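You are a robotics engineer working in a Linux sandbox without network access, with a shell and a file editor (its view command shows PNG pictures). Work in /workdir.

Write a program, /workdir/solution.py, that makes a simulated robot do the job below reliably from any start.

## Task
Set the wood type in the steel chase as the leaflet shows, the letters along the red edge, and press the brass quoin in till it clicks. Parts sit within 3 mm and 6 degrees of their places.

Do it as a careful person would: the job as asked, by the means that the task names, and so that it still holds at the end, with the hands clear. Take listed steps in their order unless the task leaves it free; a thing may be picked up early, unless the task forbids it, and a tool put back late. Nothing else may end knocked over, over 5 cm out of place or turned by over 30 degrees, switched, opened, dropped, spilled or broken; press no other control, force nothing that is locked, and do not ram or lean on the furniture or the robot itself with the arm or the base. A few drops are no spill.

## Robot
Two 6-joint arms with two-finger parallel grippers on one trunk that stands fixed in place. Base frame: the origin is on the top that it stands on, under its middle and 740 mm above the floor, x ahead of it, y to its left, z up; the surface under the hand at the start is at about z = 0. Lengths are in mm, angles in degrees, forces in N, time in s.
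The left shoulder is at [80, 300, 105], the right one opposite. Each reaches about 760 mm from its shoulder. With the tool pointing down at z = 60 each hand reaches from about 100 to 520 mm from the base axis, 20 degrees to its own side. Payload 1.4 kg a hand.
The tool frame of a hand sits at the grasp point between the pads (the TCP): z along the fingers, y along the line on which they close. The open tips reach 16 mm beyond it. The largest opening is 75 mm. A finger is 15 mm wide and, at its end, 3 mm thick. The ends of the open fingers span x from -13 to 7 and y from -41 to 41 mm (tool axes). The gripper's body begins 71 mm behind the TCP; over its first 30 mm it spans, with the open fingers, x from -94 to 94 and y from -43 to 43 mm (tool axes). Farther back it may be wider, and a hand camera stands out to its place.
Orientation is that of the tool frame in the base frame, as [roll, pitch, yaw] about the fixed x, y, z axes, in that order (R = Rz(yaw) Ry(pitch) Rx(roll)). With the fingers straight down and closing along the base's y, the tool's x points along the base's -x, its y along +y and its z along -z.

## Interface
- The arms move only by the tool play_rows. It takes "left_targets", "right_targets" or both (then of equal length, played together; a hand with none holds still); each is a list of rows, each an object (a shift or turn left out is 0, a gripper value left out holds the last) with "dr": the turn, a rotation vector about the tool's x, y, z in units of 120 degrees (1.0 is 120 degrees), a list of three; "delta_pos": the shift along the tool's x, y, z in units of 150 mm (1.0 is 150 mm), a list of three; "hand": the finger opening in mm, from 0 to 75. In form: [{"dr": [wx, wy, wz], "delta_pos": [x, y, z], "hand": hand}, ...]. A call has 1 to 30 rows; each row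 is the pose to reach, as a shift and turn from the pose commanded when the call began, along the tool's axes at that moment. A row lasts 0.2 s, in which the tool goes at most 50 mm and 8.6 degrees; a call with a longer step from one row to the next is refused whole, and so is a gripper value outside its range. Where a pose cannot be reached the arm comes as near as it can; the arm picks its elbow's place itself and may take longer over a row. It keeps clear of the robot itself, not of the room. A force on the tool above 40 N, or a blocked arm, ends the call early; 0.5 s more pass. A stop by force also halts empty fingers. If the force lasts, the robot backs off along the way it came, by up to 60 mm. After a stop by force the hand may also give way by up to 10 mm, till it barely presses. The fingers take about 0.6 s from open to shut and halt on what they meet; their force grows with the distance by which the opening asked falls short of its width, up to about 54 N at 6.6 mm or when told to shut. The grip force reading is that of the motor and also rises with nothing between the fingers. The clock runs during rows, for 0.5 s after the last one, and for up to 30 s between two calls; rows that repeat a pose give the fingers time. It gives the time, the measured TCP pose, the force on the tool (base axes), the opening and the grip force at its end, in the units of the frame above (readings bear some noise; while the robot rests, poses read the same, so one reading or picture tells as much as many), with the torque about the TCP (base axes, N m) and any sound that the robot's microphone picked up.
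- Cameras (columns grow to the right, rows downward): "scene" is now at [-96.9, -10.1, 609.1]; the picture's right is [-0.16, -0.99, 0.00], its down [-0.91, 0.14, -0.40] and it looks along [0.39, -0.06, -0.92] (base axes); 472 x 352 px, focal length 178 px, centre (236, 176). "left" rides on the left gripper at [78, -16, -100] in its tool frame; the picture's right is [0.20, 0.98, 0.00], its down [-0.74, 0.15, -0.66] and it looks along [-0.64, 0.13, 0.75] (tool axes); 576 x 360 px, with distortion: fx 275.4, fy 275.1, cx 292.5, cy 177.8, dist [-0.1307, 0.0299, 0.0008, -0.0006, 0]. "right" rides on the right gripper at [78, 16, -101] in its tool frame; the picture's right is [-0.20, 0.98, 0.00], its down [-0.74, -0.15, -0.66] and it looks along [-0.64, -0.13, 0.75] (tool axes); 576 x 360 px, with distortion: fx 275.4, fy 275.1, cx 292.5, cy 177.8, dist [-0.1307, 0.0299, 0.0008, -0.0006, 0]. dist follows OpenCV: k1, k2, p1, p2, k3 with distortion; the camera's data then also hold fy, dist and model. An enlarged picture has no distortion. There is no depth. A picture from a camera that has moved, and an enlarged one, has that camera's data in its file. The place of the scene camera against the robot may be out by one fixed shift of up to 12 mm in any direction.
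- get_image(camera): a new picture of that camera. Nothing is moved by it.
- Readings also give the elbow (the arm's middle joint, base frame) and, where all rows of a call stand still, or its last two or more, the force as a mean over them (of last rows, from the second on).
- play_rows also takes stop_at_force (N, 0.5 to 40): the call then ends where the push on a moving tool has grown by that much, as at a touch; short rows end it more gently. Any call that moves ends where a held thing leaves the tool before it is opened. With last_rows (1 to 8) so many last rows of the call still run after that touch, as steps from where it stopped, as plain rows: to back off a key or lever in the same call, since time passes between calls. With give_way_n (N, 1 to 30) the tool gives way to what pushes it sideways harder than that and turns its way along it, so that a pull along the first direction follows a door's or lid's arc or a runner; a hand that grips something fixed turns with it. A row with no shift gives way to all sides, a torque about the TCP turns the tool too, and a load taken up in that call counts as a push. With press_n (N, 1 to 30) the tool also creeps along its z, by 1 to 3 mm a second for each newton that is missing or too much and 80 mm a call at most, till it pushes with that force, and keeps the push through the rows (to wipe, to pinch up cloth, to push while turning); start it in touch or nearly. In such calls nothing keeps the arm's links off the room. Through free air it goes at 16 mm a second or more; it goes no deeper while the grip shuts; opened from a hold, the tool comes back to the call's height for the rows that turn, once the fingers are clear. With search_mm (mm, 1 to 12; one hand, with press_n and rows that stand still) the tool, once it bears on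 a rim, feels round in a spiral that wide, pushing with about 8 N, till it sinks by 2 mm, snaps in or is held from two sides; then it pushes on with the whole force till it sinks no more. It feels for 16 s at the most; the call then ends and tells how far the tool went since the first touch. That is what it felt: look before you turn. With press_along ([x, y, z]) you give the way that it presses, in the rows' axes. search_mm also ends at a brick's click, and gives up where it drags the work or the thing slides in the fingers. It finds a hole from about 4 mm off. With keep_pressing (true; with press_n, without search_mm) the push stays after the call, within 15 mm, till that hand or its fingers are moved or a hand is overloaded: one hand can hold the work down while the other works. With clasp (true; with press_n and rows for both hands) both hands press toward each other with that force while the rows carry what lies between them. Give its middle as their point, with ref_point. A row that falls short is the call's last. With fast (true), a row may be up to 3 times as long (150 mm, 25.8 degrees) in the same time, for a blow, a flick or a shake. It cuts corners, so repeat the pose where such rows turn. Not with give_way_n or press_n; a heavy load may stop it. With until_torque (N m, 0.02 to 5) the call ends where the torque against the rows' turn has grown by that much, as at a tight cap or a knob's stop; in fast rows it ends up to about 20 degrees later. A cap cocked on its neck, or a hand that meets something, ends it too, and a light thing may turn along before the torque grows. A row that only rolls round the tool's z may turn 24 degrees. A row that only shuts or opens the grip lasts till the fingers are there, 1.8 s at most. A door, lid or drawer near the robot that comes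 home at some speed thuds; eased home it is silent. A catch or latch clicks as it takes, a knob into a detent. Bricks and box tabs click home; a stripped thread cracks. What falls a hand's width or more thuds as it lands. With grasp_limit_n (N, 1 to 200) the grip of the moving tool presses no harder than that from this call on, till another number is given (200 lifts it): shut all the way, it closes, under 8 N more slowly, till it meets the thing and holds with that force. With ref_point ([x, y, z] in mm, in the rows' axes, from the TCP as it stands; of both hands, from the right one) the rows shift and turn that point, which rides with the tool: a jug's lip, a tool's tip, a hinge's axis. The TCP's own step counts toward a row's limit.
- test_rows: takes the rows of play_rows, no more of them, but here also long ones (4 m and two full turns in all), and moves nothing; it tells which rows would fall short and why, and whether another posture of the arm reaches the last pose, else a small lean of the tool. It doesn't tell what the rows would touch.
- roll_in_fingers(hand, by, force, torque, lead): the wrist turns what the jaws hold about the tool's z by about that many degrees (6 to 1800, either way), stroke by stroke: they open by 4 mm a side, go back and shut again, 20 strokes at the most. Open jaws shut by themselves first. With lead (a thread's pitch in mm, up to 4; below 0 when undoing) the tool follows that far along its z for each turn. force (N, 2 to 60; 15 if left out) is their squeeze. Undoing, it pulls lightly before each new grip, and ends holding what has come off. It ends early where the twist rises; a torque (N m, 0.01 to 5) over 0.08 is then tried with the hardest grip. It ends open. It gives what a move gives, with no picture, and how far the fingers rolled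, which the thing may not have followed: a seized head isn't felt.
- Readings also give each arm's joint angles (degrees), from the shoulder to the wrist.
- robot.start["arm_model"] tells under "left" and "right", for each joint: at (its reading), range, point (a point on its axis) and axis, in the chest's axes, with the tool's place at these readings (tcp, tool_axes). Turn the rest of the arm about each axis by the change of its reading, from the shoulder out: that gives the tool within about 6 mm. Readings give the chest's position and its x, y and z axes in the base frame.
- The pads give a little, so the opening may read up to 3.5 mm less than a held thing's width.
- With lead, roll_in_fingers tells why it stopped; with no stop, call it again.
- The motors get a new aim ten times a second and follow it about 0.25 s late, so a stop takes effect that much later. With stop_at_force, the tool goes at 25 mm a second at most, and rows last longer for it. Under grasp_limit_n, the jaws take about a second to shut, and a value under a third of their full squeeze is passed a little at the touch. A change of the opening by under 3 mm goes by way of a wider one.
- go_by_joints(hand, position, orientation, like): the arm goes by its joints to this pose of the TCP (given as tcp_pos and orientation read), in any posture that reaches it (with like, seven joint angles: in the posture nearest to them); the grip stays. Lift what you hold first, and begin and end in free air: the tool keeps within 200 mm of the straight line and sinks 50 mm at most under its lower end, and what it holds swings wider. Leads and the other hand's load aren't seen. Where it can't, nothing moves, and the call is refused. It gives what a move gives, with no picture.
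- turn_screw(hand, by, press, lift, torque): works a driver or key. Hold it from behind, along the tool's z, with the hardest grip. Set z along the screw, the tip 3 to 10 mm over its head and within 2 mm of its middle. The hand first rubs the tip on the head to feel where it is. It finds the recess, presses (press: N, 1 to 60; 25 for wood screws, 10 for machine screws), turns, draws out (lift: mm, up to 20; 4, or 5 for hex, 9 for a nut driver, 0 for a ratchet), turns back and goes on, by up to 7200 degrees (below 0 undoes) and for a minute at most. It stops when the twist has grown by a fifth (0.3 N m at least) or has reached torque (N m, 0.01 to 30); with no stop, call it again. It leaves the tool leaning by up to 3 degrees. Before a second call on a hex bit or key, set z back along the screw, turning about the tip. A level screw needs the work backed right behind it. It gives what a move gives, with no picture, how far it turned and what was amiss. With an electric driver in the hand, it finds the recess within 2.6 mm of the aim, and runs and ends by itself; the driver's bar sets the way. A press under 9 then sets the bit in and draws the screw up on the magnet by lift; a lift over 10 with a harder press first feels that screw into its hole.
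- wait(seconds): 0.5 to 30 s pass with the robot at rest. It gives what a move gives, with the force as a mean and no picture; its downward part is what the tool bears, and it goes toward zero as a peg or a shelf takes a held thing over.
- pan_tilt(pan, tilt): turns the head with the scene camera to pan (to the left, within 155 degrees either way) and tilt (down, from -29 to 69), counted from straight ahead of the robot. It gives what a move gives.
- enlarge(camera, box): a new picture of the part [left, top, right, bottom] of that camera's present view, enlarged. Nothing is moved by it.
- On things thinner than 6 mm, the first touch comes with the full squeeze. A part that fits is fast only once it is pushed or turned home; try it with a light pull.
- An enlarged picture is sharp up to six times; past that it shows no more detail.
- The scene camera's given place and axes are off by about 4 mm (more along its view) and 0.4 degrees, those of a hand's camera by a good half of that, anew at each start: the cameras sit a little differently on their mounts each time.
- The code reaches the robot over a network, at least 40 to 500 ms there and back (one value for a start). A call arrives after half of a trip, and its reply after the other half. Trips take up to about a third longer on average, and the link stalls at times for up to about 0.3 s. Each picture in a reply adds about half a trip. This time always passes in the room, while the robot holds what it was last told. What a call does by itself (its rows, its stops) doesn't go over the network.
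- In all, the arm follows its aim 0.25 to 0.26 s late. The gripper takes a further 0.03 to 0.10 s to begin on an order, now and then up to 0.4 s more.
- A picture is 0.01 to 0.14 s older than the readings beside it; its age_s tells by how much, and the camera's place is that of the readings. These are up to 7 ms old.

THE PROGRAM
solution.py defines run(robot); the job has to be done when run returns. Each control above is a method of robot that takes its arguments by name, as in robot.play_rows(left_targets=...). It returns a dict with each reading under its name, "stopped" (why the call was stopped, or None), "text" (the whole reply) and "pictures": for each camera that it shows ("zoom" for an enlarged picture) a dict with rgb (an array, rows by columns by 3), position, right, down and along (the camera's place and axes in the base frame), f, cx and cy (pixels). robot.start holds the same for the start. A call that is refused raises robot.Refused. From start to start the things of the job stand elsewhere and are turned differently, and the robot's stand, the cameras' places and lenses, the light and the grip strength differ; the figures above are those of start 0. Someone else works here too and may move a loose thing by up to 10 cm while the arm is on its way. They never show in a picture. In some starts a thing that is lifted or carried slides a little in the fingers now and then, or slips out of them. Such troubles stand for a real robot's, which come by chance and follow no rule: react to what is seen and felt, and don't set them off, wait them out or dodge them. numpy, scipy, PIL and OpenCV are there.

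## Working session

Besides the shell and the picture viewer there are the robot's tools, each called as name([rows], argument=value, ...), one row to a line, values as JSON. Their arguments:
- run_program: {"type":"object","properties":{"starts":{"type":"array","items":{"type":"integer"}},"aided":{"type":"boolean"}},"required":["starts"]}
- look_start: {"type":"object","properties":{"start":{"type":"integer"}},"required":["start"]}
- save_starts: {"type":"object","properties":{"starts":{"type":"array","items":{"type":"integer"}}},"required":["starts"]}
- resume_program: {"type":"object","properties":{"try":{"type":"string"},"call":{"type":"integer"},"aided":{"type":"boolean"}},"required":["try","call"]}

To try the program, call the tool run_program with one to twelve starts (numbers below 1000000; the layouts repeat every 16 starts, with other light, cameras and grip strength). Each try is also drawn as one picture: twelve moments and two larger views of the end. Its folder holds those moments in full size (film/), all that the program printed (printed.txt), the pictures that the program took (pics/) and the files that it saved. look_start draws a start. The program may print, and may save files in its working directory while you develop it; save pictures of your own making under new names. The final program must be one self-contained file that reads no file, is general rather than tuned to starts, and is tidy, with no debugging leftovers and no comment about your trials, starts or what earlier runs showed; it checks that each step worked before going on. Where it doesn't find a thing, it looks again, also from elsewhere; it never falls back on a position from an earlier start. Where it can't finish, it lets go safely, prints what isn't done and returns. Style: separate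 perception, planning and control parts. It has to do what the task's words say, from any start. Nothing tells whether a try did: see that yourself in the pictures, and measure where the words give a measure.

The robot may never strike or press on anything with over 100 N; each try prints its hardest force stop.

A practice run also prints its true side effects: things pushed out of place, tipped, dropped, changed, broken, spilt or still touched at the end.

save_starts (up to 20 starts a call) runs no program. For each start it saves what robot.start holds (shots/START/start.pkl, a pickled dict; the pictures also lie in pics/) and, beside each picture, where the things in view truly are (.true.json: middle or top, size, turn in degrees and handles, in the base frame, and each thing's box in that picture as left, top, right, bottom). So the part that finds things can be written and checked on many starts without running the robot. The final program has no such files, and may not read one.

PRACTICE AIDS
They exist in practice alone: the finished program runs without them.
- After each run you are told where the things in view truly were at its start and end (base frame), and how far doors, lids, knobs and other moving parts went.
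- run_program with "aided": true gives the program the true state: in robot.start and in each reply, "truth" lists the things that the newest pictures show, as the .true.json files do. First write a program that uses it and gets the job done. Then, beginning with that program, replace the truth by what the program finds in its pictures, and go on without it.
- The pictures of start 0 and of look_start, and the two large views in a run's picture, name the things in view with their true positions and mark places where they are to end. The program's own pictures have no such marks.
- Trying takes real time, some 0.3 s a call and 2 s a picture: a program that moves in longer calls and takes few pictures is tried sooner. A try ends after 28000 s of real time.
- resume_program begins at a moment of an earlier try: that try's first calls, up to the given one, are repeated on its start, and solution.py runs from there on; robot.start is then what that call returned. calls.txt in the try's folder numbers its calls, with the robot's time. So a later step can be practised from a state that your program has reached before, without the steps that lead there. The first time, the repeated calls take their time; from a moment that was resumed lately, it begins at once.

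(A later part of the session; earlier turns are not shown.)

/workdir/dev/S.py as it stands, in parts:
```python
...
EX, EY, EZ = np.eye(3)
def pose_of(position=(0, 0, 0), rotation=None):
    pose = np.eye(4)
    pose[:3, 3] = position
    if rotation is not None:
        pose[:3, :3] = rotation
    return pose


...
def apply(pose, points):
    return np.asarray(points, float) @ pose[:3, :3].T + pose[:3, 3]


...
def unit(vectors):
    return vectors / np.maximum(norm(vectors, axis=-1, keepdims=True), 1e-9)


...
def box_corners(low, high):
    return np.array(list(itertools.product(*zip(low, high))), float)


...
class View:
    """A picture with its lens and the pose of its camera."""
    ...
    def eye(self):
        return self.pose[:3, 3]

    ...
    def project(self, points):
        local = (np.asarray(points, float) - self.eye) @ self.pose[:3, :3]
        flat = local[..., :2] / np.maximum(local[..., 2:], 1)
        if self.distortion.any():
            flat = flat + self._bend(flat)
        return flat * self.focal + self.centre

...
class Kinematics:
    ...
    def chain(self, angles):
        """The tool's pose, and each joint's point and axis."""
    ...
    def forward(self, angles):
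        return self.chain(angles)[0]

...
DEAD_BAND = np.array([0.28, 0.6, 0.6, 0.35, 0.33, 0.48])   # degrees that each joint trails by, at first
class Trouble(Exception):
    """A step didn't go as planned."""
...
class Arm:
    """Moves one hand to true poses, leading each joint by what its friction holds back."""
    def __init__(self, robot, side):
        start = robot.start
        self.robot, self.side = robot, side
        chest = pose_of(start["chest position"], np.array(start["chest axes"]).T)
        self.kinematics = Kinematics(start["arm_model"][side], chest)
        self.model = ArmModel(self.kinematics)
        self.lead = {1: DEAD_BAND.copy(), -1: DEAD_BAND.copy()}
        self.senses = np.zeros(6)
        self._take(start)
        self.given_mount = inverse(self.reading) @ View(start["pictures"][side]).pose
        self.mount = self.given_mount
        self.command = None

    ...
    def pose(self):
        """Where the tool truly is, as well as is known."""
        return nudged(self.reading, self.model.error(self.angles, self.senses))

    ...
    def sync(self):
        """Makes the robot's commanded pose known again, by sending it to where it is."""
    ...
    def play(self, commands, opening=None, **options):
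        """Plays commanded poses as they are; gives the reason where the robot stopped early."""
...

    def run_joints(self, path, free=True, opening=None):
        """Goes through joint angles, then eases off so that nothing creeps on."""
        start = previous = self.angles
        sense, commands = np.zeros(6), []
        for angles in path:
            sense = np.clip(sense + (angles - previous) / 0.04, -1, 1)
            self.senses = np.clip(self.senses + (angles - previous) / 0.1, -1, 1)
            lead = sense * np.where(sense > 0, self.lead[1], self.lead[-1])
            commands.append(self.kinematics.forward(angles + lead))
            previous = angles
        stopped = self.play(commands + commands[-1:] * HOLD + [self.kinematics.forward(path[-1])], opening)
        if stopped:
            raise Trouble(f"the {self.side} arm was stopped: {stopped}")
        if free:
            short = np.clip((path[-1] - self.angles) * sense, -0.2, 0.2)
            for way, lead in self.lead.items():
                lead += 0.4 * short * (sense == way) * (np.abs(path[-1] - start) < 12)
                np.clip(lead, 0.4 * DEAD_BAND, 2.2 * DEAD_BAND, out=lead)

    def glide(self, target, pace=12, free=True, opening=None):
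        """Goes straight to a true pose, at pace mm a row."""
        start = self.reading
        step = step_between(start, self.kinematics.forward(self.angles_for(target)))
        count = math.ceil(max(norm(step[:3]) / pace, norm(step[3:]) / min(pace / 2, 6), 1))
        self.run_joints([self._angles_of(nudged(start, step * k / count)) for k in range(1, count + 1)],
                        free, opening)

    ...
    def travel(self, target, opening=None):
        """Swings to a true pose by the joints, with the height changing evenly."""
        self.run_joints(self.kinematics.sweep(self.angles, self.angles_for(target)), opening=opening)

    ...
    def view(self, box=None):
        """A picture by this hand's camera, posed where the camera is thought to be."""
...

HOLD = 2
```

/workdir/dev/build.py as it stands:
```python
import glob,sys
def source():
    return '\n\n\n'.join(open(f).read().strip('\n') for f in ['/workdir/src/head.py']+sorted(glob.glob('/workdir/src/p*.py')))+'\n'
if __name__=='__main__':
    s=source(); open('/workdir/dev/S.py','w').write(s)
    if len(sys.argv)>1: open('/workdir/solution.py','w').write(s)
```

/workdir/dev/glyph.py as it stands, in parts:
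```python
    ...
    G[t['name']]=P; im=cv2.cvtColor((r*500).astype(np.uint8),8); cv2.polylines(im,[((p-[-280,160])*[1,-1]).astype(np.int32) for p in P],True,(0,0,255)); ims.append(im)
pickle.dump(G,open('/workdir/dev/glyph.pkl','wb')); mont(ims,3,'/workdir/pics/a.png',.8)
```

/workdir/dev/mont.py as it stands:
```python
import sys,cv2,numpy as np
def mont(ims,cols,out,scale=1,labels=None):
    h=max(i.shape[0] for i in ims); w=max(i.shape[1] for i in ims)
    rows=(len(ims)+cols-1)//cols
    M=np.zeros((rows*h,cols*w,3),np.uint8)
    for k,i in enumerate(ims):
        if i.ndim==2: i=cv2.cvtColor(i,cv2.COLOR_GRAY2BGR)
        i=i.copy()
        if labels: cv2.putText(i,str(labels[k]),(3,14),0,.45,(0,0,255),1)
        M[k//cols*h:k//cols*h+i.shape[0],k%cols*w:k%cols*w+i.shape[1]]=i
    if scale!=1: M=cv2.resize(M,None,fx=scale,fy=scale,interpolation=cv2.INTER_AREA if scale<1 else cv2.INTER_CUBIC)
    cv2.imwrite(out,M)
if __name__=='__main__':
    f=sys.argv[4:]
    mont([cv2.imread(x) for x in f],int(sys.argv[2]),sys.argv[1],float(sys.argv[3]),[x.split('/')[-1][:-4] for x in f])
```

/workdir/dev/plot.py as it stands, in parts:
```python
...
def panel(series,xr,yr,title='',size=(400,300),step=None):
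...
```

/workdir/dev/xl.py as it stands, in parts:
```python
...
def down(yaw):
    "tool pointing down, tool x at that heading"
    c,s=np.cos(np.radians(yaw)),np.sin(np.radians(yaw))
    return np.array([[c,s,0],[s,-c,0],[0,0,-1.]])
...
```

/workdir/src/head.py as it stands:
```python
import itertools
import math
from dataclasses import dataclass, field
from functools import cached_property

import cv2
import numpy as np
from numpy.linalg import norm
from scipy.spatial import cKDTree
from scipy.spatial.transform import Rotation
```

View /workdir/pics/a.png

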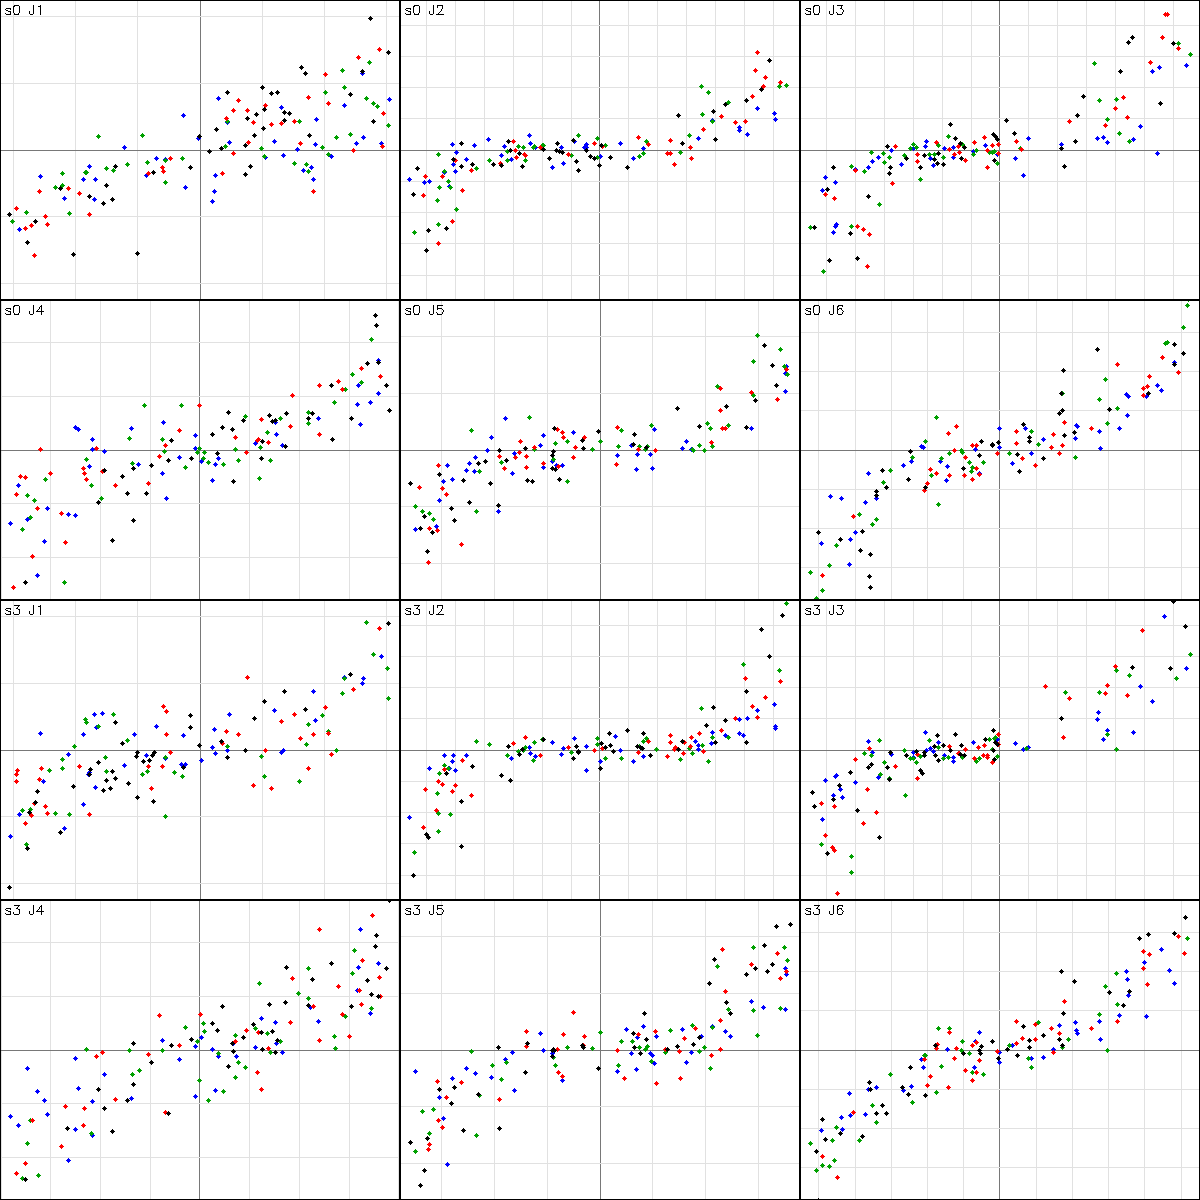

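```bash
cd /workdir; cat > dev/t11.py <<'E'
import sys,pickle; sys.path.insert(0,'/workdir/dev')
from S import *; from mont import mont; from plot import panel
ims=[]
for s in (0,3):
    L=pickle.load(open(f'/workdir/runs/009_start{s}/log.pkl','rb'))
    for j in range(6):
        c=np.array([x[2][-1][j] for x in L]); q=np.array([x[3][j] for x in L]); m=q[110:].mean(); d=DEAD_BAND[j]
        im=panel([],(0,120),(-1.6,1.6),f's{s} J{j+1}',size=(900,200),step=(3,.2))
        sc=100/(3.2*d)
        for arr,col in ((c,(255,0,0)),(q,(0,0,255))):
            cv2.polylines(im,[np.c_[np.arange(120)*7.5,100-(arr[110:]-m)*sc].astype(np.int32)],False,col)
        if s==0: ims.append(im)
mont(ims,2,'/workdir/pics/a.png',1)
L=pickle.load(open(f'/workdir/runs/009_start0/log.pkl','rb'))
for x in L[110:128]: print(x[0],(x[2][-1]-x[1]).round(2),(x[3]-x[1]).round(2))
E
python3 dev/t11.py
```

```text
('stay', 6) [ 0.15 -0.01 -0.04  0.76  0.18 -0.04] [-0.07 -0.1   0.1   0.15  0.01  0.03]
('more', 6) [ 0.22  0.1  -0.14  0.62  0.17 -0.07] [0. 0. 0. 0. 0. 0.]
('rest', 6) [0. 0. 0. 0. 0. 0.] [ 0.03  0.06 -0.07  0.01  0.   -0.07]
('stay', 1) [ 0.23 -0.68 -0.31  0.13 -0.28 -0.71] [ 0.17 -0.1   0.07 -0.12  0.   -0.53]
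('more', 1) [ 0.06 -0.58 -0.38  0.25 -0.29 -0.18] [-0.03  0.   -0.    0.    0.   -0.03]
('rest', 1) [0. 0. 0. 0. 0. 0.] [-0.16  0.09 -0.06 -0.03 -0.    0.04]
('stay', 3) [ 0.34 -0.04 -0.27  0.34 -0.38  0.13] [ 0.23 -0.05  0.04  0.01 -0.    0.13]
('more', 3) [ 0.11  0.02 -0.31  0.33 -0.38  0.  ] [ 0.01  0.01 -0.02  0.   -0.    0.01]
('rest', 3) [0. 0. 0. 0. 0. 0.] [-0.14 -0.06  0.12 -0.2  -0.01 -0.15]
('stay', 6) [ 0.16 -0.19 -1.28  0.67 -0.63 -0.5 ] [-0.05  0.06 -0.5   0.32 -0.29 -0.15]
('more', 6) [ 0.21 -0.24 -0.78  0.35 -0.34 -0.35] [ 0.    0.03 -0.05  0.03 -0.    0.  ]
('rest', 6) [0. 0. 0. 0. 0. 0.] [-0.05 -0.03  0.12 -0.17  0.07 -0.05]
('stay', 1) [ 0.21 -0.88 -1.19 -0.19  0.72 -0.04] [ 0.12 -0.09 -0.25 -0.06  0.61  0.02]
('more', 1) [ 0.09 -0.79 -0.94 -0.14  0.12 -0.06] [ 0.05  0.02 -0.05  0.03 -0.    0.05]
('rest', 1) [0. 0. 0. 0. 0. 0.] [-0.11  0.03  0.04  0.01 -0.06 -0.01]
('stay', 3) [ 0.27 -0.54 -0.78  0.53 -0.66 -0.63] [ 0.11 -0.11  0.02  0.04 -0.36 -0.19]
('more', 3) [ 0.16 -0.43 -0.8   0.49 -0.3  -0.43] [0. 0. 0. 0. 0. 0.]
('rest', 3) [0. 0. 0. 0. 0. 0.] [ 0.    0.06 -0.04 -0.04  0.14  0.  ]
```

View /workdir/pics/a.png

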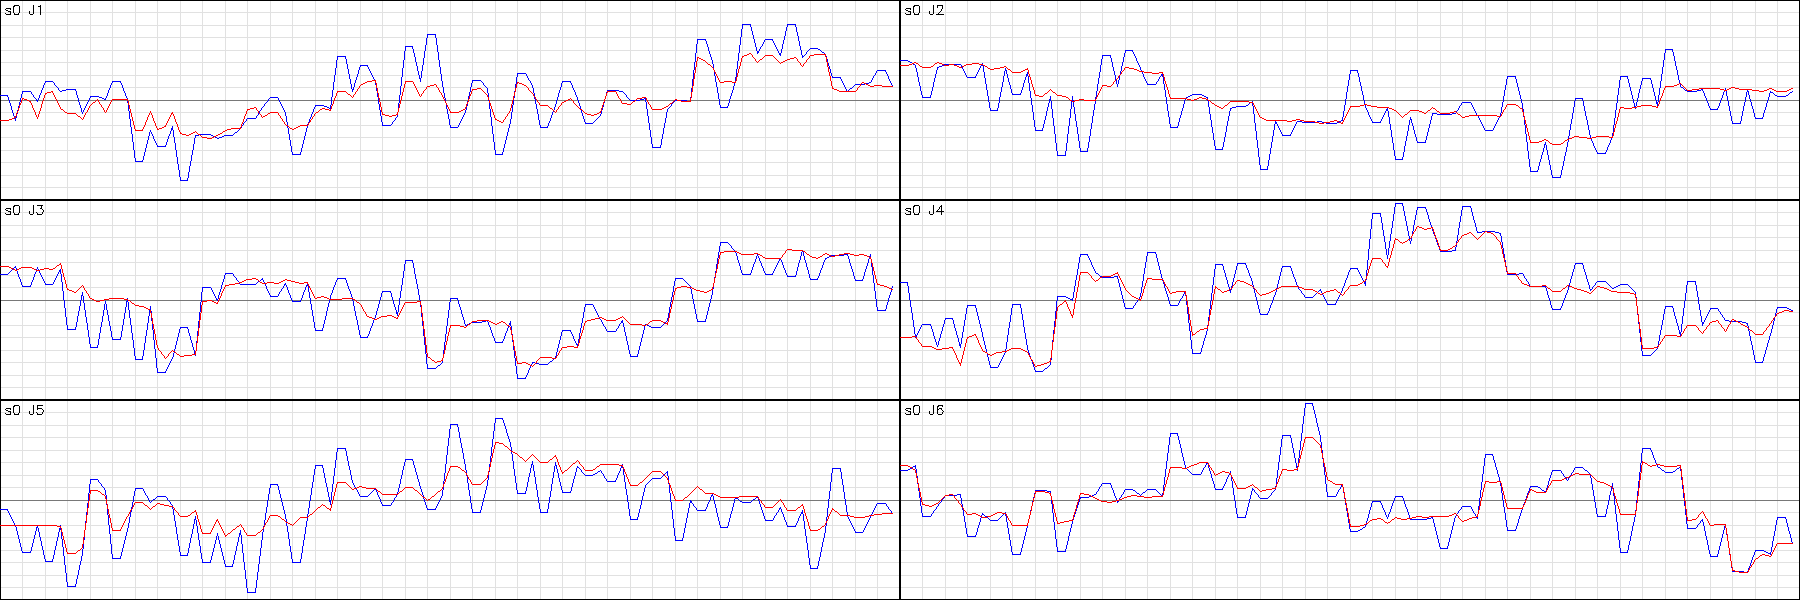

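```bash
cd /workdir; cat dev/t6.py; python3 dev/t6.py 2>&1 | tail -40
```

```text
from S import *
import pickle,glob,time
from xl import rpy
np.set_printoptions(suppress=True,precision=2,linewidth=200)
D={}; t0=time.time()
for d in sorted(glob.glob('/workdir/runs/006*')):
    log=pickle.load(open(d+'/log.pkl','rb')); st=log[0][2]
    for tag,m,r in log[1:]:
        if tag!='img': continue
        h=m['cam'];L=m['last']; q=np.array(L[h+'_joint angles'])[JOINTS]; T=pose_of(L[h+'_tcp_pos'],rpy(L[h+'_orientation']))
        K=Kinematics(st['arm_model'][h],pose_of(st['chest position'],np.array(st['chest axes']).T))
        qs=K.solve(T); e=gap_between(K.forward(qs),T)
        if abs(qs-q).max()>.25 or e[0]>.3: print('ik',qs-q,e)
        v=View(r['pictures'][h]); C=locate_on_grid([v],pose_of([5,5,6]))
        if C is None: print('fail',d,h); continue
        D.setdefault((d[-1],h),[]).append(dict(q=qs,T=T,mount=inverse(T)@v.pose,C=C,K=K))
print(time.time()-t0)
pickle.dump(D,open('cal2.pkl','wb'))
def design(x,kind):
    T,P,A=x['K'].chain(x['q']); p=T[:3,3]; J=np.vstack([np.radians(np.cross(A,p-P)).T,A.T])
    cols=[J]; pri=[2]*6
    W=P[4]-A[4]*((P[4]-P[5])@A[4])
    ms=[(1.2,(P[1]+P[2])/2,1),(1.0,(P[2]+P[3])/2,2),(.4,P[3],2),(.7,W,3),(.7,W+T[:3,2]*75,5)]
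    tau=np.array([sum(m*np.cross(c-P[j],[0,0,-9.81e-3])@A[j] for m,c,k in ms if k>=j) for j in range(6)])
    if 'g' in kind: cols.append(J[:,1:5]*tau[1:5]); pri+=[.3,.3,1,1]
    if 'b' in kind: cols.append(np.eye(6)[:,:3]); pri+=[5]*3
    if 't' in kind: cols.append(np.vstack([np.radians(np.cross(np.eye(3)[:2],p-P[0])).T,np.eye(3)[:2].T])); pri+=[1,1]
    if 'm' in kind: cols.append(np.kron(np.eye(2),T[:3,:3])); pri+=[2]*3+[.3]*3
    if 's' in kind: cols.append(J*(x['q']-[20,20,90,70,90,0])/57); pri+=[.7]*6
    return np.hstack(cols),np.array(pri)
for k,v in D.items():
  for kind in ('m','mg','mgbt','mgbts'):
    Y=np.array([step_between(x['T'],x['C']@inverse(x['mount'])) for x in v]); A=np.array([design(x,kind)[0] for x in v]); pri=design(v[0],kind)[1]
    for sx in (30,10,5,2,1,.6,.6):
        w=1/np.array([sx,sx,.5,.15,.15,.15]); Aw=(A*w[:,None]).reshape(-1,len(pri))
        th=np.linalg.solve(Aw.T@Aw+np.diag(1/pri**2),Aw.T@(Y*w).ravel()); res=Y-A@th
        if sx<30: Y[:,:2]-=np.round(res[:,:2]/10)*10
    print(k,kind,res.std(0),th if kind=='mgbt' else '')
6.124950885772705
('3', 'right') m [0.9  1.89 0.84 0.24 0.14 0.16] 
('3', 'right') mg [0.96 1.8  0.7  0.18 0.12 0.16] 
('3', 'right') mgbt [0.35 0.72 0.28 0.06 0.08 0.16] [-0.16 -0.23  0.15  1.06 -0.31 -0.91  0.04  0.    1.18  1.56  5.08  1.6  -1.66 -0.04 -0.5   0.67 -0.49 -1.88 -0.03  0.2  -0.01]
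('3', 'right') mgbts [0.3  0.69 0.26 0.05 0.07 0.14] 
('3', 'left') m [2.28 1.98 0.96 0.31 0.19 0.11] 
('3', 'left') mg [2.44 1.56 0.84 0.25 0.16 0.11] 
('3', 'left') mgbt [1.84 1.93 0.44 0.12 0.15 0.12] [ 1.08 -0.82 -1.55  3.63  1.79 -0.97  0.08  0.02  1.32 -0.08  5.63 -6.82 -8.96 -0.03 -0.87 -1.82  3.09  2.06  0.29 -0.06 -0.03]
('3', 'left') mgbts [2.02 1.82 0.34 0.09 0.09 0.12] 
('4', 'right') m [1.64 2.3  0.89 0.25 0.25 0.19] 
('4', 'right') mg [2.23 2.19 0.82 0.18 0.17 0.19] 
('4', 'right') mgbt [0.52 0.54 0.21 0.07 0.1  0.17] [-0.94 -0.16  0.68 -0.54 -3.16  1.28  0.04 -0.04  0.93  1.76  9.47 -4.92 -0.88 -0.37 -0.69  0.51  0.41 -2.1   0.02 -0.22  0.02]
('4', 'right') mgbts [0.47 0.49 0.21 0.08 0.09 0.13] 
('4', 'left') m [0.7  1.23 0.7  0.33 0.19 0.16] 
('4', 'left') mg [0.71 1.22 0.6  0.3  0.17 0.16] 
('4', 'left') mgbt [0.29 0.67 0.21 0.08 0.06 0.17] [ 0.17  0.09  0.34  1.99  0.9   1.3   0.03  0.12  1.26  1.05 13.08 -0.66 -1.35 -0.33 -0.78 -3.23 -0.14  1.05  0.23 -0.1  -0.03]
('4', 'left') mgbts [0.28 0.6  0.19 0.07 0.06 0.14] 
('6', 'right') m [0.64 1.35 0.55 0.16 0.12 0.23] 
('6', 'right') mg [0.64 1.29 0.53 0.15 0.1  0.23] 
('6', 'right') mgbt [2.08 1.55 0.33 0.13 0.13 0.23] [-0.54  0.01 -1.8   2.72 -0.95  2.11  0.01  0.29  1.9   0.83  8.29  7.91 -7.82  0.01 -0.3  -1.46 -2.15 -3.57 -0.1   0.06  0.08]
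('6', 'right') mgbts [2.1  1.55 0.32 0.12 0.13 0.18] 
('6', 'left') m [1.35 1.48 1.57 0.37 0.2  0.19] 
('6', 'left') mg [1.12 1.27 1.34 0.31 0.14 0.2 ] 
('6', 'left') mgbt [0.39 0.69 0.43 0.06 0.09 0.18] [-0.8   0.21  1.21  2.53 -3.02 -1.55  0.06 -0.09  1.15  1.49 14.06 -6.44 -4.83  0.   -1.5  -0.21  0.42 -0.59  0.23 -0.22  0.03]
('6', 'left') mgbts [0.41 0.61 0.37 0.05 0.08 0.16] 
```

```bash
cd /workdir; ls runs/004_start2/pics | grep png | tr '\n' ' '; python3 - <<'E'
import pickle,sys
sys.path.insert(0,'dev')
from S import *
st=pickle.load(open('shots/0/start.pkl','rb'))
m=st['arm_model']['right']
for k,v in m.items(): print(k,np.round(v,2).tolist())
for s in range(16):
    st=pickle.load(open(f'shots/{s}/start.pkl','rb')); print(s,st['head pan, tilt'],np.round(st['pictures']['scene']['position']),round(st['pictures']['scene']['f']),round(st['pictures']['right']['f']),st['pictures']['right']['rgb'].shape,end=' | ')
E
```

```text
000_left.png 000_right.png 000_scene.png 002_right.png 004_right.png 007_right.png 009_right.png 011_right.png 014_right.png 016_right.png 018_right.png 021_right.png 022_zoom.png 024_right.png 025_zoom.png 027_right.png 028_zoom.png 030_right.png 032_zoom.png at [0.54, 25.42, 0.0, 73.72, 81.8, 89.53, 0.5]
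range [[-148.0, 173.0], [-88.0, 118.0], [0.0, 0.0], [2.0, 175.0], [-88.0, 88.0], [2.0, 178.0], [-118.0, 118.0]]
point [[60.0, -300.0, -40.9], [80.0, -299.8, 0.0], [80.0, -299.8, 0.0], [193.3, -298.7, 238.5], [444.7, -296.3, 258.8], [483.0, -296.0, 184.2], [442.9, -296.1, 149.5]]
axis [[0.0, 0.0, 1.0], [-0.01, 1.0, 0.0], [0.0, 0.0, 0.0], [-0.01, 1.0, 0.0], [-0.01, 1.0, 0.0], [-1.0, -0.01, 0.02], [-0.02, 0.01, -1.0]]Traceback (most recent call last):
  File "<stdin>", line 6, in <module>
    return _wrapfunc(a, 'round', decimals=decimals, out=out)
    return _wrapit(obj, method, *args, **kwds)
    result = getattr(arr, method)(*args, **kwds)
numpy._core._exceptions._UFuncOutputCastingError: Cannot cast ufunc 'multiply' output from dtype('float64') to dtype('bool') with casting rule 'same_kind'
```

```bash
cd /workdir; python3 - <<'E'
import pickle,sys
sys.path.insert(0,'dev')
from S import *
from mont import mont
st=pickle.load(open('shots/0/start.pkl','rb'))
m=st['arm_model']['right']
print({k:v for k,v in m.items() if k not in('at','range','point','axis')})
for s in range(16):
    st=pickle.load(open(f'shots/{s}/start.pkl','rb')); print(s,st['head pan, tilt'],np.round(st['pictures']['scene']['position']),round(st['pictures']['scene']['f']),round(st['pictures']['right']['f']),end=' | ')
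mont([cv2.imread(f'runs/004_start2/pics/{n}.png') for n in ('021_right','022_zoom','024_right','025_zoom','030_right','032_zoom')],2,'pics/a.png')
E
```

```text
{'slides': [False, False, False, False, False, False, False], 'tcp': [396.8, -295.1, 19.3], 'tool_axes': [[-0.9999, -0.0007, 0.0165], [-0.0005, 1.0, 0.0081], [-0.0165, 0.0081, -0.9998]]}
0 [-9.1, 66.6] [-97. -10. 609.] 178 275 | 1 [-26.7, 64.3] [-100.  -30.  612.] 205 275 | 2 [0.0, 60.4] [-87.   0. 616.] 208 275 | 3 [6.3, 60.1] [-87.   8. 617.] 239 275 | 4 [18.3, 61.7] [-93.  22. 615.] 221 275 | 5 [-1.5, 60.2] [-87.  -2. 617.] 210 275 | 6 [-5.1, 62.3] [-90.  -6. 614.] 180 275 | 7 [24.1, 58.4] [-91.  31. 619.] 184 275 | 8 [26.5, 57.2] [-91.  34. 621.] 202 275 | 9 [-1.1, 61.8] [-89.  -1. 615.] 228 275 | 10 [-14.7, 56.9] [-85. -20. 621.] 183 275 | 11 [-5.3, 60.4] [-88.  -7. 617.] 232 275 | 12 [-13.3, 55.1] [-82. -18. 624.] 239 275 | 13 [0.4, 63.2] [-91.   0. 613.] 232 275 | 14 [-14.8, 49.2] [-77. -22. 632.] 198 275 | 15 [3.8, 60.6] [-88.   5. 616.] 222 275 | 
```

View /workdir/pics/a.png

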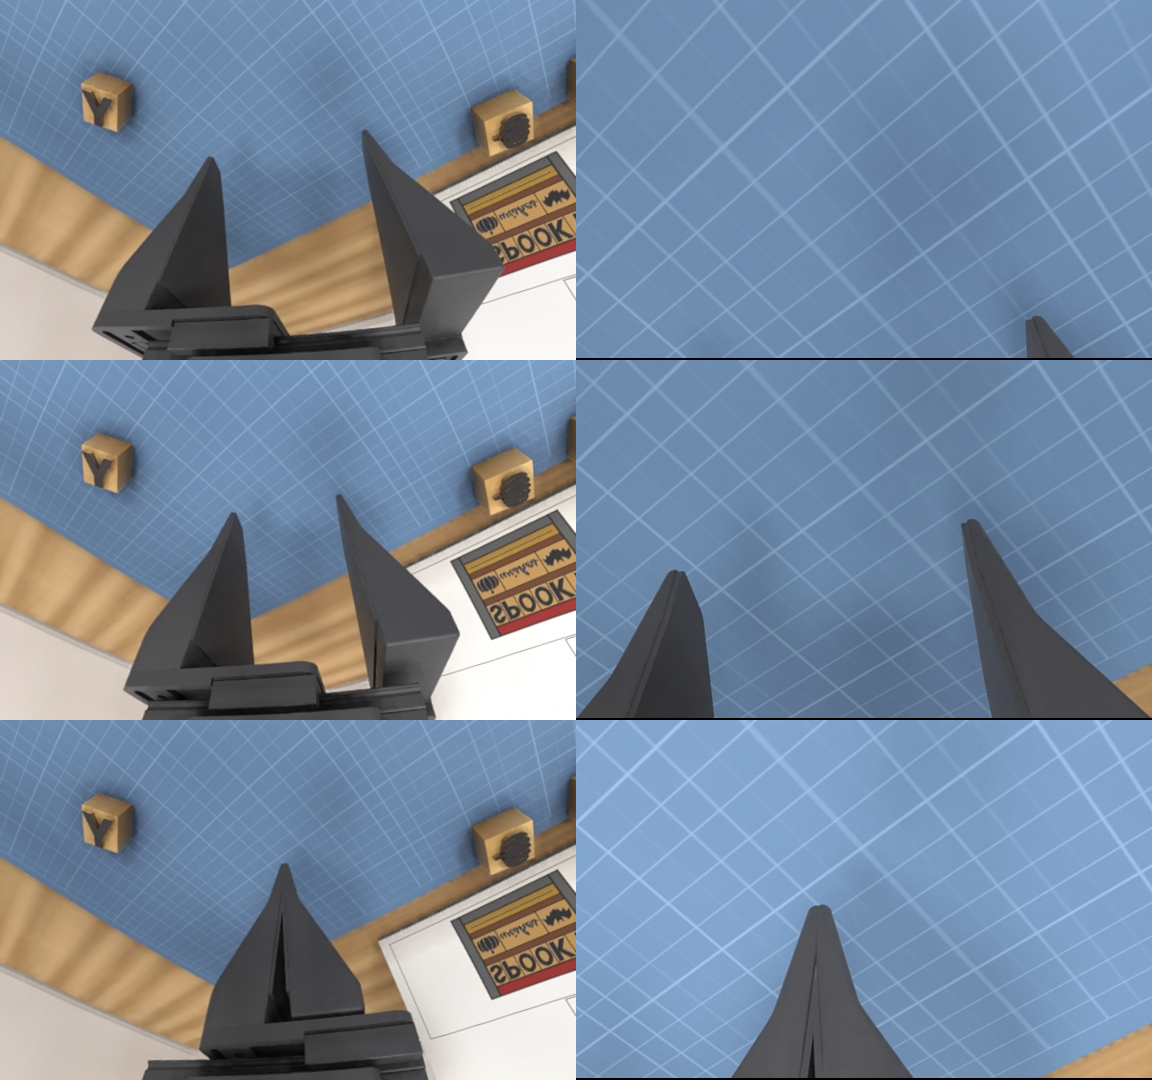

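```bash
cd /workdir; cat > dev/mkglyph.py <<'E'
import sys,pickle,textwrap; sys.path.insert(0,'/workdir/dev')
from S import *
G=pickle.load(open('/workdir/dev/glyph.pkl','rb')); out='GLYPHS = {\n'
for name,P in G.items():
    key=name.replace('letter ','').replace(' block',''); key=key.upper() if len(key)==1 else key
    if key=='word': P=[p for p in P if p[:,1].max()<100 and p[:,1].min()>-90]
    A=np.vstack(P); mid=np.round((A.min(0)+A.max(0))/2).astype(int) if len(key)==1 else 0
    if key=='O':
        P=[np.round(np.c_[a*np.sign(np.cos(t))*abs(np.cos(t))**e,b*np.sign(np.sin(t))*abs(np.sin(t))**e]).astype(int) for t in [np.arange(20)*np.pi/10] for a,b,e in ((83,118,.97),(45,71,.9))]; mid=0
    s=' / '.join(' '.join(f'{x},{y}' for x,y in p-mid) for p in P)
    L=textwrap.wrap(s,100,drop_whitespace=False); ind=' '*(len(key)+8)
    out+=f'    "{key}": '+('\n'+ind).join(f'"{l}"' for l in L)+',\n'
print(out+'}')
E
python3 dev/mkglyph.py > dev/glyphs.txt; python3 - <<'E'
import pickle,numpy as np
G=pickle.load(open('/workdir/dev/glyph.pkl','rb'))
for p in G['letter o block']:
    p=p.astype(float); a,b=abs(p).max(0); print(a,b,[ (e,np.std((abs(p[:,0]/a)**(2/e)+abs(p[:,1]/b)**(2/e))**(e/2)).round(3)) for e in (.8,.85,.9,.95,1)])
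E
cat > src/p1_things.py <<E
# ======================================================================================
# The things of the job
# ======================================================================================
# A thing's own frame has its origin under its middle. As it lies in the finished forme,
# x points to the robot's right, y to the red edge and z up.

GRID = 10.0                         # pitch of the lines on the mat
MAT_SIZE, MAT_TOP = np.array([300.0, 800.0]), 6.0
OPENING = np.array([121.0, 89.0])   # the inside of the chase
WALL, FLOOR = 12.0, 0.5             # heights of its bars and of its floor
RELIEF = 3.0                        # how far a glyph stands out of its block

# Outlines of the glyphs as seen on the blocks, in tenths of a mm
$(cat dev/glyphs.txt)


@dataclass
class Edges:
    """Points along the edges of a thing."""
    points: np.ndarray
    tangents: np.ndarray    # on a glyph, the ink lies to their left
    faces: np.ndarray       # normals of the two faces that meet there
    inked: np.ndarray       # whether they belong to the glyph

    @staticmethod
    def of_line(start, end, faces, inked, spacing):
        count = max(round(norm(end - start) / spacing), 1)
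        points = start + np.outer((np.arange(count) + 0.5) / count, end - start)
        return Edges(points, np.tile(unit(end - start), (count, 1)), np.tile(faces, (count, 1, 1)),
                     np.full(count, inked))

    @staticmethod
    def of_box(low, high, spacing):
        lines = []
        for start, end in itertools.combinations(box_corners(low, high), 2):
            if np.count_nonzero(start != end) == 1:
                faces = np.diag(np.where(start == low, -1.0, 1.0))[start == end]
                lines.append(Edges.of_line(start, end, faces, False, spacing))
        return Edges.joined(lines)

    @staticmethod
    def joined(pieces):
        return Edges(*(np.concatenate(column) for column in zip(*(vars(piece).values() for piece in pieces))))

    def only(self, chosen):
        return Edges(*(column[chosen] for column in vars(self).values()))

    def at(self, pose):
        return Edges(apply(pose, self.points), self.tangents @ pose[:3, :3].T, self.faces @ pose[:3, :3].T, self.inked)

    def facing(self, eye):
        """How squarely each of the two faces is turned to the eye."""
        return (self.faces * unit(eye - self.points)[:, None]).sum(2)


class Kind:
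    """A kind of thing: a box, which may bear a glyph."""

    def __init__(self, name, width, depth, height, reversible=False):
        self.name, self.width, self.depth, self.body = name, width, depth, height
        self.reversible = reversible        # the same after half a turn
        self.outlines = [np.array([pair.split(",") for pair in outline.split()], float) / 10
                         for outline in GLYPHS[name].split("/")] if name in GLYPHS else []
        self.is_block = bool(self.outlines)
        self.height = height + RELIEF * self.is_block
        self.low = np.array([-width / 2, -depth / 2, 0])
        self.high = np.array([width / 2, depth / 2, self.height])
        self.middle = EZ * height / 2

    def ink(self, points):
        """Which points of the face (x, y) lie on the glyph."""
        within = [[cv2.pointPolygonTest(outline.astype(np.float32), (x, y), False) > 0 for x, y in points.tolist()]
                  for outline in self.outlines]
        return np.sum(within, 0) % 2 == 1

    @cached_property
    def edges(self):
        pieces = [Edges.of_box(self.low, np.r_[self.high[:2], self.body], 2.5 if self.is_block else 4)]
        for outline in self.outlines:
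            corners = np.c_[outline, np.full(len(outline), self.height)]
            line = Edges.joined([Edges.of_line(start, end, [EZ, EZ], True, 1.8)
                                 for start, end in zip(corners, np.roll(corners, -1, 0))])
            if self.ink((line.points + 0.15 * np.cross(EZ, line.tangents))[:, :2]).mean() < 0.5:
                line.tangents = -line.tangents
            pieces.append(line)
        return Edges.joined(pieces)

    @cached_property
    def face(self):
        """A raster of points over the glyph's plane, and how much of each is ink."""
        x, y = np.meshgrid(*(np.arange(-half + 0.5, half, 0.25) for half in self.high[:2]))
        ink = self.ink(np.c_[x.ravel(), y.ravel()]).reshape(x.shape).astype(np.float32)
        points = np.dstack([x, y, np.full(x.shape, self.height)])
        return points[::2, ::2], cv2.GaussianBlur(ink, (0, 0), 1.2)[::2, ::2]


class Chase(Kind):
    """The steel frame; only the rims of its top face are sharp enough to go by."""

    @cached_property
    def edges(self):
        outer = Edges.of_box(self.low + [0.5, 0.5, 0], self.high - [0.5, 0.5, 0], 4)
        inner = Edges.of_box(np.r_[-OPENING / 2 - 0.5, 0], np.r_[OPENING / 2 + 0.5, WALL], 4)
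        rims = Edges.joined([outer, inner])
        return rims.only(rims.points[:, 2] == WALL)


CHASE = Chase("chase", 147, 115, WALL)
Y, K, P, S = (Kind(name, width, 28, 20) for name, width in (("Y", 23), ("K", 21.5), ("P", 18.5), ("S", 17)))
O = Kind("O", 20, 28, 20, reversible=True)
BAT, WORD, PUMPKIN = (Kind(name, width, 30, 20) for name, width in (("bat", 36), ("word", 53), ("pumpkin", 31)))
STRIP = Kind("strip", 120, 8, 18, reversible=True)
QUOIN = Kind("quoin", 120, 14, 20, reversible=True)

# The leaflet's forme, row by row from the red edge and from left to right
FORME = [[Y, K, O, O, P, S], [STRIP], [BAT, WORD, PUMPKIN], [STRIP], [QUOIN]]
KINDS = list(dict.fromkeys(itertools.chain(*FORME)))
E
python3 - <<'E'
import re
s=open('/workdir/src/p7_arm.py').read()
a=s.index('    def run_joints'); b=s.index('    def glide')
s=s[:a]+'''    def run_joints(self, path, free=True, opening=None, **options):
        """Goes through joint angles; free of contact, it learns from what each joint falls short."""
        previous, commands = self.angles, []
        for angles in path:
            self.senses = np.clip(self.senses + (angles - previous) / 0.035, -1, 1)
            commands.append(self.kinematics.forward(angles + self.bias + self.senses * self.band))
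            previous = angles
        stopped = self.play(commands + commands[-1:], opening, **options)
        if stopped:
            raise Trouble(f"the {self.side} arm was stopped: {stopped}")
        if free:
            short = np.clip(path[-1] - self.angles, -0.25, 0.25)
            self.bias = np.clip(self.bias + 0.55 * short, -DEAD_BAND, DEAD_BAND)
            self.band = np.clip(self.band + 0.15 * short * self.senses, 0.5 * DEAD_BAND, 1.6 * DEAD_BAND)

'''+s[b:]
s=s.replace("self.lead = {1: DEAD_BAND.copy(), -1: DEAD_BAND.copy()}","self.bias, self.band = np.zeros(6), DEAD_BAND").replace("\n\nHOLD = 2\n","")
open('/workdir/src/p7_arm.py','w').write(s)
E
cat > solution.py <<'E'
import sys,os,time,pickle
sys.path.insert(0,'/workdir/dev')
from xl import down
from S import *
def tiles(robot,v,y0):
    pts=v.project(box_corners([0,y0-470,0],[500,y0+470,30])); lo=np.maximum(pts.min(0),0); hi=np.minimum(pts.max(0),v.size)
    size=np.round(v.size/min(6,1150/v.focal[0])); n=np.ceil((hi-lo-2)/(size-2)).astype(int); out=[]
    for x in np.linspace(lo[0],hi[0]-size[0],n[0]):
        for y in np.linspace(lo[1],hi[1]-size[1],n[1]):
            out.append(View(robot.enlarge(camera='scene',box=[int(x),int(y),int(x+size[0]),int(y+size[1])])['pictures']['zoom']))
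    return out
def run(robot):
    st=robot.start; T=st['truth']; T=T['things'] if isinstance(T,dict) else T
    A={h:Arm(robot,h) for h in ('left','right')}
    for a in A.values(): a.sync()
    y0=[t for t in T if 'board' in t['name']][0]['centre'][1]; log=[]
    for k,head in enumerate((0,1)):
        for h,a in A.items():
            s=1 if h=='left' else -1
            if head and s*y0<-30: continue
            H=-s*50*head
            a.travel(pose_of([60+190*np.cos(np.radians(H)),s*300+190*np.sin(np.radians(H)),170],down(180+H)))
        r=robot.get_image(camera='scene'); v=View(r['pictures']['scene'])
        log.append(dict(full=v,tiles=tiles(robot,v,y0),q={h:a.angles for h,a in A.items()},truth=r['truth'],hand={h:a.view() for h,a in A.items()}))
    pickle.dump((log,{k:v for k,v in st.items() if k!='pictures'}),open('log.pkl','wb'))
    print(len(log[0]['tiles']),log[0]['q']['left'].round())
E
python3 dev/build.py; cd dev; python3 -c "
from S import *
for k in KINDS+[CHASE]: print(k.name,len(k.edges.points),k.edges.inked.sum(),end='; ')"
```

```text
46.0 69.0 [(0.8, np.float64(0.015)), (0.85, np.float64(0.01)), (0.9, np.float64(0.007)), (0.95, np.float64(0.007)), (1, np.float64(0.01))]
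83.0 118.0 [(0.8, np.float64(0.022)), (0.85, np.float64(0.016)), (0.9, np.float64(0.011)), (0.95, np.float64(0.005)), (1, np.float64(0.004))]
Y 162 50; K 178 66; O 168 60; P 160 56; S 165 61; strip 144 0; bat 207 71; word 371 207; pumpkin 255 127; quoin 156 0; chase 232 0; 
```

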